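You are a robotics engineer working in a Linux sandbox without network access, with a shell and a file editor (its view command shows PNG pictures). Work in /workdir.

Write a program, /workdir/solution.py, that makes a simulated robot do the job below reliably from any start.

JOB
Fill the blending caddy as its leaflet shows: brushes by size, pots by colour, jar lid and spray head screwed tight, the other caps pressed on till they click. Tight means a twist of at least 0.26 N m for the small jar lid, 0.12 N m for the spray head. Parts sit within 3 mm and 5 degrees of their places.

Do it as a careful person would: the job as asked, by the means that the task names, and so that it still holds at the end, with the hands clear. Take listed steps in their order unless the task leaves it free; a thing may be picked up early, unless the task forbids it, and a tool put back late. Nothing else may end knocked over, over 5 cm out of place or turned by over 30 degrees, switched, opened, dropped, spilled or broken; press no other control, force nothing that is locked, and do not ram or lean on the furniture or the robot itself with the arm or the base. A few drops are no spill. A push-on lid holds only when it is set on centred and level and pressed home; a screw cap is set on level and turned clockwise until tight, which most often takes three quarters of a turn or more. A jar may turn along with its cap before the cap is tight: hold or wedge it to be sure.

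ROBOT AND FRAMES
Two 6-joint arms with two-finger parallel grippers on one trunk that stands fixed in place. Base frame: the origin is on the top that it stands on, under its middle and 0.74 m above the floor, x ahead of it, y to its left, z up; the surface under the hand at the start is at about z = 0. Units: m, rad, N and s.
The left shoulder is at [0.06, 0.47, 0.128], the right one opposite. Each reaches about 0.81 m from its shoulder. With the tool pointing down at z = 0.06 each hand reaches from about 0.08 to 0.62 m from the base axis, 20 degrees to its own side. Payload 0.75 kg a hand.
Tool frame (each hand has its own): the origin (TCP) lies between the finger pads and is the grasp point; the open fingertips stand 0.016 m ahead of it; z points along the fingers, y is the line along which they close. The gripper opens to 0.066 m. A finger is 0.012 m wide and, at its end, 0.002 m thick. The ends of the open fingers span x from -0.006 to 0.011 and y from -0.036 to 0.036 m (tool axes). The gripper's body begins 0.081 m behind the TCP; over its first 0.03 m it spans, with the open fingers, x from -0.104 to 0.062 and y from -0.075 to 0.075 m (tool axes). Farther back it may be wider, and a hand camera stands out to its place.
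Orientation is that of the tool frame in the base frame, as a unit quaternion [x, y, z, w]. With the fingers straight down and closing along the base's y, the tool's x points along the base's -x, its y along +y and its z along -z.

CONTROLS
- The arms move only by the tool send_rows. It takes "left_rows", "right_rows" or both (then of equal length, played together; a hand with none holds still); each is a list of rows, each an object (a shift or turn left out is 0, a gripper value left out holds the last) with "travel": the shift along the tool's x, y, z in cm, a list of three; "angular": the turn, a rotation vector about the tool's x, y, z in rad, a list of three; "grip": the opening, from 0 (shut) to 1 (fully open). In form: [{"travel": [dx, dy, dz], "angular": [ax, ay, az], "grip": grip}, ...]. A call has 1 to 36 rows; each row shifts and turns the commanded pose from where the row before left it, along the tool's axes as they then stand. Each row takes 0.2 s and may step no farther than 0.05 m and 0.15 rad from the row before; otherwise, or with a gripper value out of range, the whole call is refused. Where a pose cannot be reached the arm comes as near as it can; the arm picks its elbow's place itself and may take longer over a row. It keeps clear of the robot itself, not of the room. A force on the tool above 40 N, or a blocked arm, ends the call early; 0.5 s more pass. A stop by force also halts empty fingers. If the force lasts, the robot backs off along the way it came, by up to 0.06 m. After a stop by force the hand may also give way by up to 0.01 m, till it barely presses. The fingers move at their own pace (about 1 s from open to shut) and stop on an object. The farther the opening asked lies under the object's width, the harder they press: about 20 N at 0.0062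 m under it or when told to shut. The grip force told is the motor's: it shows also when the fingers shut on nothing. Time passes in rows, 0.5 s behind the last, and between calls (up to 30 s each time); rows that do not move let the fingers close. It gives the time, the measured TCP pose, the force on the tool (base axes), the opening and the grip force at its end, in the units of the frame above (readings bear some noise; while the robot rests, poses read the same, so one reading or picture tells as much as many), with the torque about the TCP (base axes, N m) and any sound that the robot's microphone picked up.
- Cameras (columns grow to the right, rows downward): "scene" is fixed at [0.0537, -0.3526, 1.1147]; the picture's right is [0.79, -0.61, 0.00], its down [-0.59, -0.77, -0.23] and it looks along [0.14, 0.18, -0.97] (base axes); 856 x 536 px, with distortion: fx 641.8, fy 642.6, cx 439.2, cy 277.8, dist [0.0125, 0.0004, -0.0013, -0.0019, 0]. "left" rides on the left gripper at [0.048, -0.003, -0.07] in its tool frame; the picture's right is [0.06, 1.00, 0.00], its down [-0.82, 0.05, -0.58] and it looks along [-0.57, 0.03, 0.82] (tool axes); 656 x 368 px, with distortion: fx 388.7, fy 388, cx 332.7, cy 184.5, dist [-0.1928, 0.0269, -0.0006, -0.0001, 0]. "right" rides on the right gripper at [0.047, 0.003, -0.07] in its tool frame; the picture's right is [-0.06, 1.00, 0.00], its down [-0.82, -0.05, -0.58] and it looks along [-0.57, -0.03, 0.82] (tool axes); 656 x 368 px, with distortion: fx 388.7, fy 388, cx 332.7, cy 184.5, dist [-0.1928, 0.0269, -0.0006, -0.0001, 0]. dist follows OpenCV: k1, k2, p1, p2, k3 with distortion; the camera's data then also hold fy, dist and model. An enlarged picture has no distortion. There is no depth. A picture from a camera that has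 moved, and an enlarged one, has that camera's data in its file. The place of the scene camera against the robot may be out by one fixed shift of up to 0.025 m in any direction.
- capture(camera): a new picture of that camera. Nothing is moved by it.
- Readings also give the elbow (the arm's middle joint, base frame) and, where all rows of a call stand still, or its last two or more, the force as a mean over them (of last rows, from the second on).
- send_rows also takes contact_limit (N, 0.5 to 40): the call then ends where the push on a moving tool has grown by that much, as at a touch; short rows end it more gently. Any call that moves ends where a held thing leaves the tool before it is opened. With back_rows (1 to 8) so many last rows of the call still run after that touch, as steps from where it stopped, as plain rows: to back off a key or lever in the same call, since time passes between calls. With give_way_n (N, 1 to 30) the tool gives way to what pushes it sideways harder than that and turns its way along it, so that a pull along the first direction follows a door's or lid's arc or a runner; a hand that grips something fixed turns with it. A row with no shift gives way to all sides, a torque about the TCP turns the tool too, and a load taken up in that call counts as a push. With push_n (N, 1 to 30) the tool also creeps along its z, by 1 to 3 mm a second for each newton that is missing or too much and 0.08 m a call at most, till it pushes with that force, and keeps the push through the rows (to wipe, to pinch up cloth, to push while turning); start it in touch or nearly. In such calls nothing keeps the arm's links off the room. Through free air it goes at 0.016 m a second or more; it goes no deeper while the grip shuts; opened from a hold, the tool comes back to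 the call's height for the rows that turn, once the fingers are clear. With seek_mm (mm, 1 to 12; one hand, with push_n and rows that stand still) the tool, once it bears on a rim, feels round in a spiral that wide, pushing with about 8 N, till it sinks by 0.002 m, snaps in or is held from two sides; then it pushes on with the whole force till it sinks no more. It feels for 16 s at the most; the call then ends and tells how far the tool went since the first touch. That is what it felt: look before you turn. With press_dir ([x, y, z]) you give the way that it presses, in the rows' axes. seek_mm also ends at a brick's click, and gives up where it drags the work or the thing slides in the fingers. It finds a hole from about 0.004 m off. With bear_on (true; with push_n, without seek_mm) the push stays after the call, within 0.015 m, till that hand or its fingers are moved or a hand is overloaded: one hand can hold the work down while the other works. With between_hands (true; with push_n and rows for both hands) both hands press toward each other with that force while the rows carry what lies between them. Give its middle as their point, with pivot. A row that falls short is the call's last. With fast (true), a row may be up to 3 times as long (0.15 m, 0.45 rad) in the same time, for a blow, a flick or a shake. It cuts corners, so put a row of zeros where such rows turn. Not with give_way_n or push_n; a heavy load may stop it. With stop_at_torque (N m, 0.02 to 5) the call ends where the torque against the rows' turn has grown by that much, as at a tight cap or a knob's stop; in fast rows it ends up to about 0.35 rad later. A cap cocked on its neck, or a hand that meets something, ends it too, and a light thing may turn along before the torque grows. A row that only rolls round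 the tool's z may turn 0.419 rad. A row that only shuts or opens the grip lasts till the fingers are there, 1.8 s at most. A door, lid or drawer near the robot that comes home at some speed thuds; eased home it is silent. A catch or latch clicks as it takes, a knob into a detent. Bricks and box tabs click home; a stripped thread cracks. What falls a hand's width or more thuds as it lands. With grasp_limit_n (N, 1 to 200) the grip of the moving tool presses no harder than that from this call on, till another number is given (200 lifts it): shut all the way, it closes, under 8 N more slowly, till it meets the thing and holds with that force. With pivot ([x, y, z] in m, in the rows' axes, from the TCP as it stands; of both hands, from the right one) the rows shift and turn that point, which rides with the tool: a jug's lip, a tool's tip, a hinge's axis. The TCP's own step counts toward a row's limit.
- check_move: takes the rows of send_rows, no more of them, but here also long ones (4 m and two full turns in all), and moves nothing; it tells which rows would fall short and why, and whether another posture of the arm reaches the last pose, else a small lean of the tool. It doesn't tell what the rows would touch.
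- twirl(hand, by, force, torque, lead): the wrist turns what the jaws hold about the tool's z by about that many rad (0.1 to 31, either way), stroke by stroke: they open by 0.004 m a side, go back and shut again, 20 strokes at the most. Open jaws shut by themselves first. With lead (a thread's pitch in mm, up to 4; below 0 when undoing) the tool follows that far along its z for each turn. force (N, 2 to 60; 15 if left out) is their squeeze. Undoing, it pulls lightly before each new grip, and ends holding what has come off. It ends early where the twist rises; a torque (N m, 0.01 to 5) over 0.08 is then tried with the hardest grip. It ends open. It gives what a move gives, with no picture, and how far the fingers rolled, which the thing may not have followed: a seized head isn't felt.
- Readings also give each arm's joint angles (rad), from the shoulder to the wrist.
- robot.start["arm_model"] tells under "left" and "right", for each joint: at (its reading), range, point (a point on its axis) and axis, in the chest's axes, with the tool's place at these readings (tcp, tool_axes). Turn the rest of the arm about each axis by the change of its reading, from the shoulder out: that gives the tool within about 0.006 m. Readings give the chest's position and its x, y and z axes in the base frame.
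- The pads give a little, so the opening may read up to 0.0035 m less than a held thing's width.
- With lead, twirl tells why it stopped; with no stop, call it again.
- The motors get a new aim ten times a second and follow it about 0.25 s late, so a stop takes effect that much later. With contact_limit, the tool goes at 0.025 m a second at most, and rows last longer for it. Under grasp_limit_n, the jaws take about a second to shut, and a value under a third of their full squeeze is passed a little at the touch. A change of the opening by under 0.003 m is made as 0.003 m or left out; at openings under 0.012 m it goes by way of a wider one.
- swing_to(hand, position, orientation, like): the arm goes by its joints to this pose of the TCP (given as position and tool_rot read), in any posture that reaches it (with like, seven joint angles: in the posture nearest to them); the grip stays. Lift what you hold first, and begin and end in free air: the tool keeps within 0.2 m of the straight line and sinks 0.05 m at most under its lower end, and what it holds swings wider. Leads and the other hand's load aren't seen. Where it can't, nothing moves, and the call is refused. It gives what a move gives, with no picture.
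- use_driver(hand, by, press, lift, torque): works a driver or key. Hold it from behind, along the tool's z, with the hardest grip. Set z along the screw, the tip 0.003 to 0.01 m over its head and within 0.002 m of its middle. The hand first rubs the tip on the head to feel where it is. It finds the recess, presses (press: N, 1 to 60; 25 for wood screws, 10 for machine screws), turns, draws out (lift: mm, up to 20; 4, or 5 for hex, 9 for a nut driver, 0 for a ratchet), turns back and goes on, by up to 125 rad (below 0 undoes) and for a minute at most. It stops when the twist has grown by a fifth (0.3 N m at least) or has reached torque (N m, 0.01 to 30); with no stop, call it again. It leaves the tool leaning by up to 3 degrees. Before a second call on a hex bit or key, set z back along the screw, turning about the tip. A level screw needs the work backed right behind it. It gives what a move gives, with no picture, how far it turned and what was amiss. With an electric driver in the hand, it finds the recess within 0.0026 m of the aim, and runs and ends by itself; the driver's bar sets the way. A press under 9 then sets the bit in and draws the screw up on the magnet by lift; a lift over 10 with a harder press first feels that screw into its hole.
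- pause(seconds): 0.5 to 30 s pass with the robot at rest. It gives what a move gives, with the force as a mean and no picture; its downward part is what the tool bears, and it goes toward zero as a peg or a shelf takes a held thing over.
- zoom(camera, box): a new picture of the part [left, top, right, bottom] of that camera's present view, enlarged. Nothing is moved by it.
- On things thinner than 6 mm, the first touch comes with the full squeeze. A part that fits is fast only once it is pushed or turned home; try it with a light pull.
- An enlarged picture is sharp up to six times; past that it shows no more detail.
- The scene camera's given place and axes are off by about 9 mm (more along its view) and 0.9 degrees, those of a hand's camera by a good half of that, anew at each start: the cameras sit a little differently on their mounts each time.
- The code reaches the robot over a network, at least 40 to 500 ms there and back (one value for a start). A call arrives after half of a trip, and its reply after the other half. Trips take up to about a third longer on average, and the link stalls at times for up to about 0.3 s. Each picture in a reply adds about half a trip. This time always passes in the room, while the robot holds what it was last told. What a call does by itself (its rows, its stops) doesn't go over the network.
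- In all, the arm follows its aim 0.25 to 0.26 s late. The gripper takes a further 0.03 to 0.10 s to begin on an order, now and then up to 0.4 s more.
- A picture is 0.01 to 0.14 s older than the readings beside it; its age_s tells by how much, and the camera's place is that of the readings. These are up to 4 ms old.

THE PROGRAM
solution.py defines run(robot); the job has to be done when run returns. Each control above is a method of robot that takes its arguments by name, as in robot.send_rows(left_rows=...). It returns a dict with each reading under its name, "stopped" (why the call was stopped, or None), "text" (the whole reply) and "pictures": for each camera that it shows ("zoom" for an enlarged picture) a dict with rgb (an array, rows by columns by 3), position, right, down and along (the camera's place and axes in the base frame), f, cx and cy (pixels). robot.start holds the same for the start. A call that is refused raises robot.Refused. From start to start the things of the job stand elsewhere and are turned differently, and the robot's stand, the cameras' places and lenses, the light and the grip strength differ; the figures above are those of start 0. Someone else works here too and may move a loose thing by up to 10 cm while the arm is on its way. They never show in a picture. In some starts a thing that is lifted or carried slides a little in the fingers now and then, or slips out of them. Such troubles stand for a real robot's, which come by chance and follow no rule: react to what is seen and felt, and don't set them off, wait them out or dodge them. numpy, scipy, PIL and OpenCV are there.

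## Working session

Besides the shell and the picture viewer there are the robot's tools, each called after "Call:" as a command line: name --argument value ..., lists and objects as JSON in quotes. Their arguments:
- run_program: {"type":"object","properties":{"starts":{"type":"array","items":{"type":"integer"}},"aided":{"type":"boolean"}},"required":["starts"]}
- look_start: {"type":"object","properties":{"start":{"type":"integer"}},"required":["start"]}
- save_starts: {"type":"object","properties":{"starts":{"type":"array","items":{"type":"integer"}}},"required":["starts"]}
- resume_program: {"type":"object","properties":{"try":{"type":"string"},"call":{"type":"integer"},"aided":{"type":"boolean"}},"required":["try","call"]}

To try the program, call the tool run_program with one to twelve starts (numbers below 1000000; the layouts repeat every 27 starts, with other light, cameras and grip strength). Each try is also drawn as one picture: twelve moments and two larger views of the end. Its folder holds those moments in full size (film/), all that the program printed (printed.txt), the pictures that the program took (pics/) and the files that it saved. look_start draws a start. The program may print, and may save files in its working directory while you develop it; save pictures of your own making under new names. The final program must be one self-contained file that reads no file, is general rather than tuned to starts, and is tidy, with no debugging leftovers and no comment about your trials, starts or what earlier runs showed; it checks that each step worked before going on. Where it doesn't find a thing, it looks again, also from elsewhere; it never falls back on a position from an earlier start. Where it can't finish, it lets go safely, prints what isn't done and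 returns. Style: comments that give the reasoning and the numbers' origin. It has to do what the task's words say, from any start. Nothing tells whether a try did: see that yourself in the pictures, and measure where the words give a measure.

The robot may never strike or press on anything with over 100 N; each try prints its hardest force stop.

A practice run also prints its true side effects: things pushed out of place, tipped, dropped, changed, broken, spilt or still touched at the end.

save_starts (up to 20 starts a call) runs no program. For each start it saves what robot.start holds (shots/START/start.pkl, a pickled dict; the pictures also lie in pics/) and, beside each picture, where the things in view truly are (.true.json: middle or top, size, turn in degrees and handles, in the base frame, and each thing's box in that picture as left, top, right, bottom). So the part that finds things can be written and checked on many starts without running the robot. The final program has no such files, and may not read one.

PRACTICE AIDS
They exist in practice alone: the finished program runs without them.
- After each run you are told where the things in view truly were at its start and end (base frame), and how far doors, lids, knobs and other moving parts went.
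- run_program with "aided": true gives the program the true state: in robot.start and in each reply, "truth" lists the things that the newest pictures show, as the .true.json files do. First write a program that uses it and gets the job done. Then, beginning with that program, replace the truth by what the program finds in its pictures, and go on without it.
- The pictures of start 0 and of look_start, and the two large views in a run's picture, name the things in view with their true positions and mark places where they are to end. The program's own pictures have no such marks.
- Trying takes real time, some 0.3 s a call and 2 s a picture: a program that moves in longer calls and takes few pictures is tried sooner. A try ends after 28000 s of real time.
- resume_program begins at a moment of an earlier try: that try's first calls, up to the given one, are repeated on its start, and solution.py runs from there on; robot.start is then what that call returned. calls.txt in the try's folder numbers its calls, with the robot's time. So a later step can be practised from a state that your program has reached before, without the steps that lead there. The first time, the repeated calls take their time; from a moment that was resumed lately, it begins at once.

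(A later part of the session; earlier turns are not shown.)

```bash
cd /workdir && cat src/30_view.py src/50_space.py
```

```text
# ------------------------------------------------------------------------------------------------
# Pictures, and fitting the edges of a known shape to them
# ------------------------------------------------------------------------------------------------

def stated_camera(picture):
    pose = shift(picture['position'])
    left, _, right = np.linalg.svd(np.array([picture['right'], picture['down'], picture['along']]).T)
    pose[:3, :3] = left @ right
    return pose


def finger_section(z, opening):
    """The x range and the inner and outer y of a finger, a wedge, at this z of the tool frame."""
    back = 0.016 - z
    return (-0.004 - 0.213 * back, 0.009 + 0.373 * back,
            opening / 2, opening / 2 + np.minimum(0.002 + 0.386 * back, 0.024))


class Lens:
    """What a camera shows from a pose."""

    def __init__(self, picture):
        self.size = np.array(picture['rgb'].shape[1::-1])
        self.focal = np.array([picture['f'], picture.get('fy', picture['f'])])
        self.centre = np.array([picture['cx'], picture['cy']])
        self.dist = picture.get('dist', [0] * 5)
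        self.pose = stated_camera(picture)

    @property
    def eye(self):
        return self.pose[:3, 3]

    def pixels(self, points):
        """Pixel and depth of points of the world. Far outside the picture the lens model is capped."""
        local = (points - self.eye) @ self.pose[:3, :3]
        depth = local[..., 2]
        x, y = (local[..., axis] / np.maximum(depth, 1e-4) for axis in (0, 1))
        k1, k2, p1, p2, _ = self.dist
        r2 = np.minimum(x * x + y * y, 2.2)
        gain = 1 + k1 * r2 + k2 * r2 * r2
        skew = 2 * np.clip(p1 * y + p2 * x, -0.01, 0.01)
        bent = np.stack([x * (gain + skew) + p2 * r2, y * (gain + skew) + p1 * r2], -1)
        return np.clip(self.centre + self.focal * bent, -2e4, 2e4), depth

    def on_level(self, pixels, height):
        """The points at a height that these pixels show."""
        matrix = np.array([[self.focal[0], 0, self.centre[0]], [0, self.focal[1], self.centre[1]], [0, 0, 1]])
        flat = cv2.undistortPointsIter(np.array(pixels, float).reshape(-1, 1, 2), matrix, np.array(self.dist, float),
                                       None, None, (cv2.TERM_CRITERIA_COUNT, 30, 0))[:, 0]
        rays = np.c_[flat, np.ones(len(flat))] @ self.pose[:3, :3].T
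        return self.eye + rays * ((height - self.eye[2]) / rays[:, 2:])


class View(Lens):
    """A picture of a hand camera, with the true place of the camera."""

    def __init__(self, picture, arm):
        super().__init__(picture)
        self.rgb = np.ascontiguousarray(picture['rgb'][..., :3])
        self.stated = self.pose
        self.arm, self.readings, self.opening = arm, arm.readings, arm.opening
        self.place()

    def place(self):
        """Work out the camera's true pose from the arm's present calibration."""
        arm = self.arm
        self.pose = (arm.tool_at(arm.true_angles(self.readings)) @ inverse(arm.stated_tool(self.readings))
                     @ self.stated @ arm.mount_error)
        self.tool = self.pose @ inverse(arm.mount)
        self.fingers = np.zeros(self.rgb.shape[:2], np.uint8)
        # Each finger in slices, its outer face narrower than its inner one, and the slide behind it.
        slices = [[[x, y, z + MM] for y, top in ((inner - 0.6 * MM + 0.06 * (0.016 - z), high), (outer, 0.0124 - 0.21 * z))
                   for x in (low - MM, top + MM)]
                  for z in np.linspace(0.016, -0.056, 7) for low, high, inner, outer in [finger_section(z, self.opening)]]
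        bodies = [np.vstack(pair) for pair in zip(slices, slices[1:])]
        bodies.append(grid([-0.02, 0.0285], self.opening / 2 + np.linspace(0.01, 0.06, 6), [-0.06, -0.045]))
        for side, body in itertools.product((-1, 1), bodies):
            self.paint(self.fingers, moved(self.tool, body * [1, side, 1]), 1)

    def paint(self, canvas, points, value):
        """Fill the outline of a convex body."""
        pixels, depth = self.pixels(points)
        if np.sum(depth > 0.005) > 2:
            cv2.fillConvexPoly(canvas, cv2.convexHull(np.rint(pixels[depth > 0.005]).astype(np.int32)), value)

    def lookup(self, image, pixels):
        index = np.clip(np.rint(pixels).astype(int), 0, self.size - 1)
        return image[index[..., 1], index[..., 0]]

    def shows(self, pixels):
        """Whether pixels lie in the picture and beside the fingers."""
        return np.all((pixels > 2) & (pixels < self.size - 3), -1) & (self.lookup(self.fingers, pixels) == 0)

    def nearest(self, bodies):
        """A rough depth picture of convex bodies, each given by points on it."""
        depth = np.full(self.rgb.shape[:2], 9, np.float32)
        ranges = [float(self.pixels(points.mean(0))[1]) for points in bodies]
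        for index in np.argsort(ranges)[::-1]:
            self.paint(depth, bodies[index], ranges[index])
        return cv2.erode(depth, np.ones((5, 5), np.uint8))

    def smooth(self, blur):
        """The picture with the bare table as a grey of 170, whatever the camera's gain and cast."""
        return cv2.GaussianBlur(self.rgb.astype(np.float32), (0, 0), blur) * (170 / self.arm.white).astype(np.float32)


def sample(image, pixels):
    """Values of an image between its pixels."""
    flat = pixels.reshape(-1, 2).astype(np.float32)
    flat = np.vstack([flat, np.zeros((-len(flat) % 1024, 2), np.float32)]).reshape(-1, 1024, 2)
    values = cv2.remap(image, flat, None, cv2.INTER_LINEAR, borderMode=cv2.BORDER_REPLICATE)
    return values.reshape((-1,) + image.shape[2:])[:pixels.size // 2].reshape(pixels.shape[:-1] + image.shape[2:])


class Edges:
    """Points on the edges of a shape, with the edge's direction there.

    sense is 1 where the picture has to be darker on the left of the edge, and 0 where it may be
    either. group tells the edges apart.
    """

    def __init__(self, pieces):
        self.points = np.vstack([piece[0] for piece in pieces])
        self.along = np.vstack([np.broadcast_to(piece[1], np.shape(piece[0])) for piece in pieces])
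        self.sense = np.concatenate([np.full(len(piece[0]), piece[2]) for piece in pieces])
        self.group = np.concatenate([np.full(len(piece[0]), index) for index, piece in enumerate(pieces)])

    def only(self, keep):
        self.points, self.along = self.points[keep], self.along[keep]
        self.sense, self.group = self.sense[keep], self.group[keep]
        return self

    def seen_from(self, view, pose, depths=None):
        """Pixels, the direction across the edge in the picture, and which points are in sight."""
        pixels, depth = view.pixels(moved(pose, self.points))
        ahead = unit(view.pixels(moved(pose, self.points + 1e-4 * self.along))[0] - pixels)
        visible = view.shows(pixels) & (depth > 0.02)
        if depths is not None:
            visible &= view.lookup(depths, pixels) > depth
        return pixels, np.stack([-ahead[..., 1], ahead[..., 0]], -1), visible


def contrast(before, after, sense):
    """How much of an edge lies between two colours, whatever the brightness of the picture."""
    change = (after - before) / (0.5 * (after + before).mean(-1, keepdims=True) + 20)
    return np.where(sense > 0, change.mean(-1), np.sqrt(np.mean(change ** 2, -1)))


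def score_poses(view, edges, poses, blur, depths=None):
    """For each pose, how many of the edge points lie on an edge of the picture."""
    image = view.smooth(blur)
    scores = []
    for first in range(0, len(poses), 1000):
        pixels, across, visible = edges.seen_from(view, poses[first:first + 1000], depths)
        strength = contrast(sample(image, pixels - blur * across), sample(image, pixels + blur * across),
                            edges.sense)
        scores.append(np.sum(np.tanh(strength / 0.1) * visible, 1))
    return np.concatenate(scores)


class Fit:
    """The pose of a shape that puts its edges on those of some pictures.

    spread says how far the pose may be from the one expected: turns about and shifts along the
    axes of a frame, the shape's own if none is given. reaches (pixels) go from coarse to fine.
    """

    def __init__(self, views, shape, pose, spread, reaches=(6, 3, 2, 1.5), expected=None, blockers=(), frame=None):
        self.pose = pose
        expected = pose if expected is None else expected
        carry = np.eye(4) if frame is None else inverse(expected) @ frame
        ways = untwist(carry @ twist(np.diag(spread) * 1e-3) @ inverse(carry)) * 1e3
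        prior = np.linalg.inv(ways.T @ ways + 1e-12 * np.eye(6))
        sights = [(view, view.smooth(0.7), view.nearest(blockers) if len(blockers) else None) for view in views]
        for reach in reaches:
            found = [self.search(view, image, depths, shape, reach) for view, image, depths in sights]
            slope, offsets, strengths, _ = (np.concatenate(part) for part in zip(*found))
            drift = untwist(inverse(expected) @ self.pose)
            step = np.zeros(6)
            for width in np.geomspace(reach, max(reach / 4, 0.5), 6):
                misses = offsets - (slope @ step)[:, None]
                merit = np.tanh(strengths / 0.08) / (1 + (misses / width) ** 2) ** 2
                pick = np.arange(len(merit)), merit.argmax(1)
                # Edges are found to about half a pixel. Their errors are much alike along an edge,
                # so that any number of points counts for no more than 20 a picture.
                weights = merit[pick] / 0.5 ** 2 / (1 + merit[pick].sum() / (20 * len(views)))
                self.information = slope.T @ (slope * weights[:, None])
                step = np.linalg.solve(self.information + prior, slope.T @ (weights * offsets[pick]) - prior @ drift)
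            self.pose = self.pose @ twist(step)
        # A point counts as a hit as far as it lies on a clear edge with no much clearer one beside it.
        found = [self.search(view, image, depths, shape, 5) for view, image, depths in sights]
        _, offsets, strengths, self.groups = (np.concatenate(part) for part in zip(*found))
        here = np.max(strengths * np.clip(2 - abs(offsets) / 0.8, 0, 1), 1, initial=0)
        self.hits = np.tanh(here / 0.04) * np.minimum(here / (0.6 * strengths[:, 0] + 1e-9), 1)
        self.count = self.hits.sum()
        self.share = self.count / max(len(self.hits), 1)
        self.covariance = np.linalg.inv(self.information + prior)

    def search(self, view, image, depths, shape, reach):
        """Look across each edge for the three clearest changes of colour."""
        edges = shape.edges(spot(inverse(self.pose), view.eye))
        pixels, across, visible = edges.seen_from(view, self.pose, depths)
        points, pixels, across = edges.points[visible], pixels[visible], across[visible]
        if not len(points):
            return np.zeros((0, 6)), np.zeros((0, 3)), np.zeros((0, 3)), np.zeros(0, int)
        gradient = np.stack([np.sum((view.pixels(moved(self.pose, points + 1e-5 * axis))[0] - pixels) * across, 1)
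                             for axis in np.eye(3)], 1) / 1e-5
        steps = np.arange(-reach - 1.5, reach + 1.6, 0.5)
        line = pixels[:, None] + steps[:, None] * across[:, None]
        aside = across[:, None, ::-1] * [1, -1]
        colours = sum(sample(image, line + side * aside) for side in (-1.2, 0, 1.2)) / 3
        strength = contrast(colours[:, :-2], colours[:, 2:], edges.sense[visible, None])
        before, peak, after = strength[:, :-2], strength[:, 1:-1], strength[:, 2:]
        offsets = steps[2:-2] + 0.25 * (after - before) / np.maximum(2 * peak - before - after, 1e-6)
        floor = np.maximum(0.018, 0.2 * strength.max(1, keepdims=True))
        peak = np.where((peak >= before) & (peak > after) & (peak > floor), peak, 0)
        best = np.argsort(-peak, 1)[:, :3]
        strengths = np.take_along_axis(peak, best, 1)
        return (np.c_[np.cross(points, gradient), gradient], np.take_along_axis(offsets, best, 1) * (strengths > 0),
                strengths, edges.group[visible])


def fit_around(views, shape, pose, frame, offsets, spread, blockers=()):
    """Fit a shape that may be further off than Fit can see: try it at many offsets (turns and shifts
    in a frame) and refine the likeliest. Another pose has to match clearly better than the given one."""
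    poses = frame @ twist(offsets) @ inverse(frame) @ pose
    ends = moved(poses, np.array([shape.bottom * Z, shape.top * Z, 0.02 * X]))
    scores = sum(score_poses(view, shape.edges(spot(inverse(pose), view.eye)), poses, 3,
                             view.nearest(blockers) if len(blockers) else None) for view in views)
    scores *= 1 - 0.1 * length(offsets / (abs(offsets).max(0) + 1e-9))
    best = Fit(views, shape, pose, spread, (10, 6, 4, 3, 2), blockers=blockers, frame=frame)
    bar = 1.08 * best.count + 2
    for _ in range(3):
        index = scores.argmax()
        scores[length(ends - ends[index]).max(1) < 4 * MM] = -np.inf
        fit = Fit(views, shape, poses[index], 2 * np.array(spread), (6, 4, 3, 2), blockers=blockers, frame=frame)
        if fit.count > bar:
            best, bar = fit, fit.count
    return best


class Plan:
    """A level piece of the world, to redraw pictures on as if seen from straight above."""

    def __init__(self, low, high, step):
        self.low, self.step = np.array(low, float), step
        xs, ys = (np.arange(a, b, step) for a, b in zip(low, high))
        self.shape = len(xs), len(ys)
        self.cells = grid(xs, ys).reshape(self.shape + (2,))

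    def redraw(self, view, height):
        """The picture on the plane at this height, and where it shows that plane."""
        pixels, depth = view.pixels(np.dstack([self.cells, np.full(self.shape, height)]))
        image = cv2.remap(view.smooth(0.5), pixels.astype(np.float32), None, cv2.INTER_LINEAR)
        return image, view.shows(pixels) & (depth > 0.02)


# ------------------------------------------------------------------------------------------------
# Keeping clear of things
# ------------------------------------------------------------------------------------------------

def box_balls(low, high, pad):
    """Balls (x, y, z, radius) that stand for a box: large ones inside, small ones along its edges."""
    low, high = np.array(low), np.array(high)
    radius = (high - low).min() / 2
    inner = grid(*(np.linspace(a + radius, b - radius, int((b - a) / radius / 1.7 + 0.1)) for a, b in zip(low, high)))
    outer = grid(*(np.linspace(a, b, int((b - a) / 0.02) + 2) for a, b in zip(low, high)))
    outer = outer[np.sum((outer == low) | (outer == high), 1) >= 2]
    return np.vstack([np.c_[inner, np.full(len(inner), radius + pad)], np.c_[outer, np.full(len(outer), pad)]])


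# The gripper in its tool frame, measured in pictures: slide rail, camera, motor, second camera.
GRIPPER_BODY = np.vstack([
    box_balls([-0.025, -0.075, -0.1], [0.042, 0.075, -0.073], 3 * MM),
    box_balls([0.03, -0.011, -0.092], [0.063, 0.011, -0.068], 3 * MM),
    box_balls([-0.03, -0.03, -0.135], [0.03, 0.03, -0.1], 3 * MM),
    box_balls([-0.11, -0.024, -0.14], [-0.025, 0.024, -0.093], 4 * MM)])
WRIST_BALLS = np.array([[0, 0, z, 0.042] for z in (-0.15, -0.175, -0.2)])
FOREARM_BALLS = np.array([[0, 0, z, 0.042] for z in np.linspace(0, 0.27, 10)])
UPPER_ARM_BALLS = np.array([[0, 0, z, 0.05] for z in np.linspace(0.18, 0.3, 4)] + [[0.06, 0, 0.3, 0.055]])
FAR = 0.03    # more room than this is no better


def finger_balls(opening):
    balls = []
    for z in (0.016, 0.009, 0.001, -0.008, -0.018, -0.029, -0.041, -0.053, -0.065):
        low, high, inner, outer = finger_section(z, opening)
        pad = 0.3 * MM + 0.03 * (0.016 - z)
        balls += [[x, side * y, z, pad] for side in (-1, 1) for y in (inner, outer)
                  for x in np.linspace(low, high, 2 if z > -0.005 else 4)]
    return np.array(balls)


def arm_solids(arm):
    """An arm as an obstacle for the other one."""
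    frames = arm.base @ link_frames(arm.angles)
    shoulder, elbow, wrist, tool = frames[1, :3, 3], frames[2, :3, 3], frames[4, :3, 3], frames[6]
    reach = arm.opening / 2
    return [rod(shoulder, elbow, 0.07), rod(elbow, wrist, 0.045), rod(wrist, spot(tool, -0.1 * Z), 0.045),
            box(tool, [-0.025, -0.075, -0.1], [0.063, 0.075, -0.068]),
            box(tool, [-0.11, -0.024, -0.14], [0, 0.024, -0.093])] + [
        box(tool, [low, -reach - width, z - 0.021], [high, reach + width, z])
        for z in (0.016, -0.005, -0.026, -0.047)
        for low, high, _, width in [finger_section(z - 0.021, 0)]] + arm.cargo()


class Space:
    """The room that an arm has, with its fingers at some opening and perhaps a part in them.

    cargo are balls in the tool frame. upright is the direction in the tool frame that has to keep
    pointing up, for things that could spill.
    """

    def __init__(self, arm, solids, opening, cargo=np.zeros((0, 4)), upright=None):
        self.arm, self.solids, self.upright = arm, solids, upright
        self.hand = np.vstack([GRIPPER_BODY, cargo, finger_balls(opening), WRIST_BALLS])
        self.bulky = len(GRIPPER_BODY) + len(cargo)
        self.radii = np.r_[self.hand[:, 3], FOREARM_BALLS[:, 3], UPPER_ARM_BALLS[:, 3]]

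    def room(self, angles, floor=True):
        """The least distance to any obstacle for each set of angles; negative if it collides or is NaN.

        Without floor, the table only counts where it is hit: low grasps have to come close to it.
        """
        flat = np.reshape(angles, (-1, 6))
        room = np.full(len(flat), -1.0)
        usable = np.flatnonzero(self.arm.in_range(flat))
        for first in range(0, len(usable), 500):
            room[usable[first:first + 500]] = self.measure(flat[usable[first:first + 500]], floor)
        return room.reshape(np.shape(angles)[:-1])

    def measure(self, angles, floor):
        frames = self.arm.base @ link_frames(angles)
        balls = np.concatenate([moved(frames[:, 6], self.hand[:, :3]), moved(frames[:, 3], FOREARM_BALLS[:, :3]),
                                moved(frames[:, 1], UPPER_ARM_BALLS[:, :3])], 1)
        gaps = balls[..., 2] - self.radii
        if not floor:
            gaps = np.where(gaps > 0, FAR, gaps)
        # The hand and its cargo against the arm's own forearm, a rod 0.03 m in radius.
        own = moved(inverse(frames[:, 3]) @ frames[:, 6], self.hand[:self.bulky, :3])
        own[..., 2] -= np.clip(own[..., 2], 0, FOREARM - 0.03)
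        own = (length(own) - 0.03 - self.radii[:self.bulky]).min(1)
        low, high = (balls - self.radii[:, None]).min(1) - FAR, (balls + self.radii[:, None]).max(1) + FAR
        for solid in self.solids:
            near = np.flatnonzero(np.all((high > solid.low) & (low < solid.high), 1))
            if len(near):
                reach = self.radii[:, None] + FAR
                which, ball = np.nonzero(np.all((balls[near] + reach > solid.low) & (balls[near] - reach < solid.high), 2))
                which = near[which]
                gaps[which, ball] = np.minimum(gaps[which, ball], solid.distance(balls[which, ball]) - self.radii[ball])
        return np.minimum(gaps.min(1), np.where(own > 0, FAR, own))

    def levelled(self, path):
        """The nearest postures with the cargo upright."""
        if self.upright is None:
            return path
        tools = self.arm.tool_at(path)
        return self.arm.angles_for(about(tools[..., :3, 3], swing(tools[..., :3, :3] @ self.upright, Z)) @ tools)

    def route(self, start, goal, margin=0.012):
        """Legs of a way through free air. Near its two ends it needs no more room than they have."""
        if not self.arm.in_range(goal):
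            raise Trouble(f'the {self.arm.name} arm cannot reach there')
        # A joint may have come to rest a little beyond the range that is planned in.
        start = np.clip(start, JOINT_LOW + self.arm.offsets + 1.01 * JOINT_RESERVE, JOINT_HIGH + self.arm.offsets - 1.01 * JOINT_RESERVE)
        ends = np.array([start, goal])
        end_places, end_room = self.arm.tool_at(ends)[:, :3, 3], self.room(ends)

        def leg(a, b):
            path = np.linspace(a, b, int(span(a, b) / 0.008) + 2)
            path[1:-1] = self.levelled(path[1:-1]) if len(path) > 2 else path[1:-1]
            if not abs(np.diff(path, axis=0)).max() < 0.25:
                return None
            away = length(self.arm.tool_at(path)[:, None, :3, 3] - end_places)
            needed = np.minimum(margin, (end_room - 1.5 * MM + 0.1 * away).min(1))
            clear = np.all(self.room(path[::5]) >= needed[::5]) and np.all(self.room(path) >= needed)
            return path if clear else None

        def straightened(stops):
            legs, at = [], 0
            while at < len(stops) - 1:
                for to in range(len(stops) - 1, at, -1):
                    path = leg(stops[at], stops[to])
                    if path is not None:
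                        break
                else:
                    return None
                legs.append(path)
                at = to
            return legs

        # Straight, or over the top: both ends raised to one height.
        for height in np.arange(end_places[:, 2].min(), 0.46, 0.04):
            lift = shift(np.maximum(height - end_places[:, 2:], 0) * Z)
            raised = self.arm.angles_for(lift @ self.arm.tool_at(ends))
            legs = straightened([start, *raised[self.room(raised) > margin], goal])
            if legs:
                return legs
        # Else two trees of random stops grow toward each other.
        rng = np.random.default_rng(0)
        trees = [[[start]], [[goal]]]
        for attempt in range(1500):
            mine, other = trees[attempt % 2], trees[1 - attempt % 2]
            stop = start + (goal - start) * rng.uniform(-0.1, 1.1, 6) + rng.normal(size=6) * rng.uniform(0.1, 0.9)
            branch = min(mine, key=lambda stops: span(stops[-1], stop))
            stop = self.levelled(branch[-1] + (stop - branch[-1]) * min(1, 0.3 / span(branch[-1], stop)))
            if self.room(stop) < 0 or leg(branch[-1], stop) is None:
                continue
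            mine.append(branch + [stop])
            meet = min(other, key=lambda stops: span(stops[-1], stop))
            if leg(stop, meet[-1]) is not None:
                stops = mine[-1] + meet[::-1]
                legs = straightened(stops[::-1] if attempt % 2 else stops)
                if legs:
                    return legs
        raise Trouble(f'no free way for the {self.arm.name} arm')
```

```bash
cd /workdir && cat src/60_find.py src/65_relief.py; cat tmp/ortho.py tmp/t12.py
```

```text
# ------------------------------------------------------------------------------------------------
# Finding things in the survey pictures
# ------------------------------------------------------------------------------------------------

TABLE = (-0.1, -0.8), (0.7, 0.38)    # the part of the table that the hands can reach


def table_colour(views):
    """The commonest of the brighter colours in some pictures: that of the bare table."""
    colours = np.vstack([view.rgb[::4, ::4][view.fingers[::4, ::4] == 0] for view in views]) + 1.0
    colours = colours[colours.sum(1) > np.median(colours.sum(1))]
    logs = np.log(colours)
    centre = np.median(logs, 0)
    for _ in range(6):
        off = logs - centre
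        centre = logs[(abs(off.mean(1)) < 0.25) & (off.std(1) < 0.04)].mean(0)
    return np.exp(centre)


def edge_directions(image, seen, blur=0.8):
    """The direction across edges as cosine and sine of twice its angle, scaled to 1 for any clear edge."""
    logs = cv2.GaussianBlur(np.log(image + 20), (0, 0), blur)
    gx, gy = (cv2.Sobel(logs, cv2.CV_32F, dx, 1 - dx) / 8 for dx in (0, 1))
    seen = cv2.erode(seen.astype(np.float32), np.ones((7, 7), np.uint8))
    xx, yy, xy = (gx * gx).mean(2), (gy * gy).mean(2), (gx * gy).mean(2)
    # A soft shadow changes as fast all round; an edge stands out from what is beside it.
    power = xx + yy + 1e-9
    scale = 2 * seen * np.maximum(1 - cv2.GaussianBlur(power, (0, 0), 2.5) / power, 0) / (power + 0.012 ** 2)
    return (xx - yy) * scale, 2 * xy * scale, seen


def ring_scores(directions, radius, width):
    """At each cell, the share of a circle round it that lies on an edge, and the share in sight."""
    offsets = np.arange(-int(radius + 2 * width + 1), int(radius + 2 * width + 1) + 1)
    x, y = np.meshgrid(offsets, offsets, indexing='ij')
    ring = np.exp(-0.5 * ((np.hypot(x, y) - radius) / width) ** 2)
    ring, angle = ring / ring.sum(), 2 * np.arctan2(y, x)
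    cosine, sine, seen = (cv2.filter2D(layer, -1, ring * factor, borderType=cv2.BORDER_CONSTANT)
                          for layer, factor in zip(directions, (np.cos(angle), np.sin(angle), 1)))
    return cosine + sine, seen


def search_caddy(view):
    """The pose on the table at which the caddy's twelve holes match a picture best, and the match."""
    plan = Plan(*TABLE, 2 * MM)
    directions = edge_directions(*plan.redraw(view, CADDY.TOP))
    holes = np.array(list(CADDY.HOLES.values()))
    rings = {radius: np.pad(ring_scores(directions, radius / plan.step, 1.2)[0], 80) for radius in set(holes[:, 2])}
    best = 0, np.eye(4)
    for yaw in np.arange(0, 360, 2) * DEG:
        cells = np.rint(moved(turn(2, yaw), holes) / plan.step).astype(int) + 80
        score = sum(rings[radius][i:i + plan.shape[0], j:j + plan.shape[1]]
                    for (i, j, _), radius in zip(cells, holes[:, 2]))
        cell = np.unravel_index(score.argmax(), plan.shape)
        if score[cell] > best[0]:
            best = score[cell], shift([*plan.cells[cell], 0]) @ turn(2, yaw)
    return best


def sight_caddy(view, pose, slack):
    """The caddy's pose as one picture shows it, if the camera's aim is off by up to slack (rad)."""
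    steps = np.arange(-slack, slack + 1e-6, 0.012)
    tries = view.pose @ twist(grid(steps, steps, [-slack / 3, 0, slack / 3], [0], [0], [0])) @ inverse(view.pose) @ pose
    pose = tries[score_poses(view, CADDY.outline, tries, 3).argmax()]
    fit = Fit([view], CADDY, pose, np.r_[[0.1] * 3, [0.03] * 3], (10, 7, 5, 3, 2, 1.5))
    return fit if fit.count > 90 and fit.share > 0.6 else None


class Sighting:
    """The caddy's pose in the frame of a camera, with weights that say how sure each direction is."""

    def __init__(self, view, fit):
        self.arm, self.readings = view.arm, view.readings
        self.mount = inverse(view.arm.stated_tool(view.readings)) @ view.stated
        self.caddy = inverse(view.pose) @ fit.pose
        carry = untwist(self.caddy @ twist(np.eye(6) * 1e-6) @ inverse(self.caddy)).T / 1e-6
        # The arm repeats a posture to about 0.5 mrad and 0.15 mm.
        covariance = carry @ fit.covariance @ carry.T + np.diag(np.r_[[5e-4] * 3, [1.5e-4] * 3] ** 2)
        self.weights = np.linalg.cholesky(np.linalg.inv(covariance)).T


def adjust(arms, sightings, caddy):
    """Calibrate the arms so that all sightings show the caddy at one place, flat on the table."""
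    count = len(Arm.SPREAD)
    stacks = [[np.array([getattr(one, name) for one in sightings if one.arm is arm])
               for name in ('readings', 'mount', 'caddy', 'weights')] for arm in arms]

    def misses(values):
        pose = caddy @ twist(np.r_[0, 0, values[:3], 0])
        found = []
        for arm, errors, (readings, mounts, seen, weights) in zip(arms, values[3:].reshape(-1, count), stacks):
            arm.calibrate(errors)
            found.append(errors / Arm.SPREAD)
            if len(readings):
                cameras = arm.tool_at(arm.true_angles(readings)) @ mounts @ arm.mount_error
                found.append((weights @ untwist(inverse(cameras) @ pose @ inverse(seen))[..., None]).ravel())
        return np.concatenate(found)

    values = np.concatenate([np.zeros(3)] + [arm.errors for arm in arms])
    for loss in ('linear', 'soft_l1'):
        values = least_squares(misses, values, x_scale=0.01, loss=loss, f_scale=2, max_nfev=15).x
    misses(values)    # which leaves the arms with the values found
    return caddy @ twist(np.r_[0, 0, values[:3], 0])


class Relief:
    """What some pictures agree on, level by level over a piece of the table.

    Redrawn on the level that it lies on, an edge falls at the same place in all pictures, and on
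    any other level it is smeared out. So a shape is where its edges meet edges on their own levels.
    """

    STEP, LEVEL, MARGIN = 2.5 * MM, 6 * MM, 60    # the margin, in cells, holds half the longest part
    DIRECTIONS = 8
    ONE = 4000    # pictures are kept as whole numbers, to save memory

    def __init__(self, views, low, high):
        self.views, self.plan = views, Plan(low, high, self.STEP)
        self.levels, self.sheets = {}, []
        for view in views:
            # Out to 50 degrees from plumb, in cells fine enough for the dip tube.
            reach = 1.2 * view.eye[2]
            fine = Plan(view.eye[:2] - reach, view.eye[:2] + reach, self.STEP / 2)
            image, seen = fine.redraw(view, 0)
            cosine, sine, seen = edge_directions(image, seen, 0.6)
            weight = np.maximum(1 - (length(fine.cells - view.eye[:2]) / reach) ** 2, 0) * 0.3 / view.eye[2]
            sheet = cv2.GaussianBlur((np.dstack([cosine, sine, seen]) * weight[..., None]).astype(np.float32), (0, 0), 1)
            j, i, columns, rows = cv2.boundingRect(np.uint8(sheet[..., 2] > 0))
            if rows:
                self.sheets.append((view.eye, fine.cells[i, j].copy(), np.int16(sheet[i:i + rows, j:j + columns] * self.ONE)))

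    def fused(self, height):
        """The edge directions that the pictures agree on at a height."""
        total = np.zeros(self.plan.shape + (3,), np.float32)
        for eye, low, sheet in self.sheets:
            # From one level to another, a picture only grows or shrinks about the camera's foot.
            scale = eye[2] / (eye[2] - height)
            corner = (eye[:2] + scale * (self.plan.low - eye[:2]) - low) / (self.STEP / 2)
            warp = np.c_[np.eye(2) * scale * 2, corner[::-1]]
            total += cv2.warpAffine(sheet, warp, self.plan.shape[::-1], flags=cv2.INTER_LINEAR | cv2.WARP_INVERSE_MAP)
        return total[..., :2] / (total[..., 2:] + 0.3 * self.ONE)

    def level(self, index):
        """For each direction, how much of an edge runs that way in each cell, in hundredths."""
        if index not in self.levels:
            angles = 2 * np.pi * np.arange(self.DIRECTIONS) / self.DIRECTIONS
            ways = -np.stack([np.cos(angles), np.sin(angles)]).astype(np.float32)
            layers = np.moveaxis(np.int16(np.rint(self.fused(index * self.LEVEL) @ ways * 100)), 2, 0)
            self.levels[index] = np.pad(layers, [(0, 0), (self.MARGIN,) * 2, (self.MARGIN,) * 2])
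        return self.levels[index]

    def votes(self, shape, attitude, window):
        """For each cell of a window (first column and row, and how many), how well the edges of a
        shape match if it is there."""
        edges = shape.edges(spot(inverse(attitude), Z))
        points, along = moved(attitude, edges.points), edges.along @ attitude[:3, :3].T
        level = np.flatnonzero(abs(along[:, 2]) < 0.6)
        level = level[np.linspace(0, len(level) - 1, min(len(level), 70)).astype(int)]
        cells = np.rint(points[level] / [self.STEP, self.STEP, self.LEVEL]).astype(int)
        cells[:, :2] += np.array(window[1::-1]) + self.MARGIN
        ways = np.rint(heading(along[level]) / np.pi * self.DIRECTIONS).astype(int) % self.DIRECTIONS
        total = np.zeros(window[:1:-1], np.int16)
        for (i, j, index), way in zip(cells, ways):
            total += self.level(index)[way, i:i + total.shape[0], j:j + total.shape[1]]
        return total / np.float32(100 * len(level))

    def guesses(self, shape, attitudes, allowed, count):
        """The best matching poses of a shape in the allowed cells, with their votes."""
        if not allowed.any():
            return []
        j, i, columns, rows = window = cv2.boundingRect(np.uint8(allowed))
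        best, which = np.zeros((rows, columns), np.float32), np.zeros((rows, columns), int)
        for index, attitude in enumerate(attitudes):
            votes = self.votes(shape, attitude, window)
            which[votes > best] = index
            best = np.maximum(best, votes)
        best *= allowed[i:i + rows, j:j + columns] & (best == cv2.dilate(best, np.ones((9, 9), np.uint8)))
        return [(best[a, b], shift([*self.plan.cells[i + a, j + b], 0]) @ attitudes[which[a, b]])
                for a, b in zip(*np.unravel_index(np.argsort(-best, None)[:count], best.shape)) if best[a, b] > 0]

    def beside(self, solids, height, margin=3 * MM):
        """The cells that lie outside some solids at a height."""
        cells = np.dstack([self.plan.cells, np.full(self.plan.shape, height)])
        return np.all([solid.distance(cells) > margin for solid in solids], 0)

    def clutter(self, known):
        """Points on the outlines of low things other than the known ones. Stains are shorter than 20 mm."""
        edges = np.max([length(self.fused(index * self.LEVEL)) for index in range(3)], 0) > 0.3
        edges &= self.beside(known, 5 * MM, 12 * MM)
        _, labels, boxes, _ = cv2.connectedComponentsWithStats(np.uint8(edges))
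        return self.plan.cells[edges & (boxes[:, 2:4].max(1) * self.STEP > 0.019)[labels]]


def corners_of(shape, pose):
    return moved(pose, np.vstack([solid.corners for solid in shape.bulk]))


def best_views(views, shape, pose, count):
    """The pictures that show the most of a shape, and from nearest."""
    corners = corners_of(shape, pose)
    shown = np.array([np.mean(view.shows(view.pixels(corners)[0])) for view in views])
    worth = shown ** 2 / length(np.array([view.eye for view in views]) - corners.mean(0))
    return [views[index] for index in np.argsort(-worth)[:count] if shown[index] > 0.4]


def resting_freedom(shape, pose):
    """The frame and the spread for fitting a thing that rests on something."""
    tilt = 0.002 if pose[2, 2] > 0.99 else 0.02
    return shift(spot(pose, (shape.bottom + shape.top) / 2 * Z)), [tilt, tilt, 1.5 * MM / shape.reach, 3 * MM, 3 * MM, 1.2 * MM]


def patch_colours(views, patch, poses):
    """For each pose, the colours that pictures show on a patch, and how well they show it."""
    points, facing = moved(poses, patch[0]), patch[1] @ np.swapaxes(poses[..., :3, :3], -1, -2)
    colours, shown = [], []
    for view in views:
        pixels = view.pixels(points)[0]
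        colours.append(np.log(sample(view.rgb, pixels) / view.arm.white + 0.03))
        shown.append(view.shows(pixels) * np.clip(np.sum(unit(view.eye - points) * facing, -1) / 0.3 - 0.4, 0, 1))
    return np.concatenate(colours, -2), np.concatenate(shown, -1)


def likeness(views, part, poses):
    """From 1 down to 0, how well the colours suit a part at each pose. Hue varies far less than brightness."""
    total = 1
    for patch, colour in zip(part.shape.patches, part.colours):
        colours, shown = patch_colours(views, patch, poses)
        off = colours - colour
        suits = 1 / (1 + (off.mean(-1) / 0.6) ** 2 + (off.std(-1) / (0.06 + 0.25 * colour.std())) ** 2)
        total = total * (np.sum(suits * shown, -1) + 1) / (np.sum(shown, -1) + 2)
    return total


def merit_of(fit, views, part):
    """The share of a part's edges that are there, times the likeness of its colours. It is 0.3 to
    0.9 for the part itself, and as a rule under 0.25 for anything but another of the parts."""
    return fit.share * likeness(views, part, fit.pose) ** (1 / len(part.colours))


def matches(views, part, guesses, blockers):
    """Fit a part where votes and colours speak most for it. It gives the poses with their merit."""
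    shape, tried, found = part.shape, [], []
    for votes, pose in guesses:
        near = best_views(views, shape, pose, 12)
        if near:
            suits = likeness(near, part, pose @ shape.doubles)
            tried.append((votes * suits.max(), pose @ shape.doubles[suits.argmax()], near))
    for _, pose, near in sorted(tried, key=lambda one: -one[0])[:3]:
        frame, spread = resting_freedom(shape, pose)
        fit = Fit(near[:4], shape, pose, spread, (7, 4, 3, 2), blockers=blockers, frame=frame)
        found.append((merit_of(fit, near, part), part, fit.pose))
    return found


def overlap(solids, others):
    """Whether the middle of one of some solids lies in one of the others, or the other way round."""
    return any(a.distance(b.pose[:3, 3]) < 0 or b.distance(a.pose[:3, 3]) < 0 for a in solids for b in others)


def find_leaflet(views, low, high):
    """The pose of a leaflet that faces the robot, with its middle between two y. None if not seen."""
    foot = grid([0.53], np.linspace(low - 0.2, high + 0.2, 15), [0])
    views = sorted(views, key=lambda view: -view.shows(view.pixels(foot)[0]).sum())[:8]
    poses = shift(grid(np.arange(0.44, 0.6, 4 * MM), np.arange(low, high, 4 * MM), [4 * MM])) @ turn(1, LEAFLET.LEAN)
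    pose = poses[sum(score_poses(view, LEAFLET.outline, poses, 3) for view in views).argmax()]
    fit = Fit(views, LEAFLET, pose, [0.004, 0.01, 0.01, 4 * MM, 4 * MM, 2 * MM], (7, 4, 3, 2))
    return fit.pose if fit.share > 0.45 and fit.count > 25 else None


import sys; sys.path.insert(0,'/workdir/dev')
from lib import *
def load(n):
    d=undump(f'/workdir/data/{n}.pkl'); w=d['w']; w.random=np.random.default_rng(1); renew(w); return w,d['truth']
def stocked(n):
    w,T=load(n); res={}
    for f in ('r1.pkl','r2.pkl'): res.update(pickle.load(open('/workdir/tmp/'+f,'rb')))
    rows,d=res[n]; w.leaflets,w.wall,w.stocked=d['leaflets'],d['wall'],True; w.bare=d['bare']/255.
    for r in rows:
        if r['taken']: (w.block if r['name']=='block' else w.parts[r['name']]).pose=r['pose']
    return w
def ortho(w,low,high,step,h):
    plan=Plan(low,high,step); ims=[]; 
    for v in w.views:
        im,seen=plan.redraw(v,h); rays=v.eye-np.dstack([plan.cells,np.full(plan.shape,h)])
        ims.append((im,seen*(rays[...,2]/length(rays))**8/length(rays)**2))
    wt=np.array([i[1] for i in ims]); best=wt.argmax(0); im=np.take_along_axis(np.array([i[0] for i in ims]),best[None,...,None],0)[0]
    return (np.clip(im/215,0,1)**.8*255).astype(np.uint8)[::-1,::-1]
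if __name__=='__main__':
    import mont; out=[]
    for n in map(int,sys.argv[1:]):
        w,T=load(n); im=ortho(w,(.2,-.40),(.7,.1),.0014,.02)[:,:,::-1].copy(); cv2.putText(im,str(n),(3,20),0,.7,(0,0,255),2); out.append(im)
    mont.mont(out,'/workdir/tmp/a.jpg',5)
from ortho import *
def take_room(w,part):
    best=[]
    for arm in w.arms:
        with w.imagined(parked=w.other(arm)):
            grips=turn(2,part.shape.spins)@part.shape.holds[:,None]; m,ang=w.access(arm,part,part.pose@grips,LIFT)
            ok=m>0
            best.append(Space(arm,w.obstacles(arm,part),open_width(part.shape)).room(ang[ok],floor=False).min(-1).max() if ok.any() else -.001)
    return max(best)*1e3
for n in map(int,sys.argv[1:]):
    w=stocked(n); t=time.time(); out=[]
    for part in w.parts.values():
        with w.imagined(w.later(part)): late=take_room(w,part)
        if late<6: out.append(f'{part.name} {take_room(w,part):.0f}>{late:.0f}')
    print(n,f'{time.time()-t:.0f}s',', '.join(out),flush=True)
```

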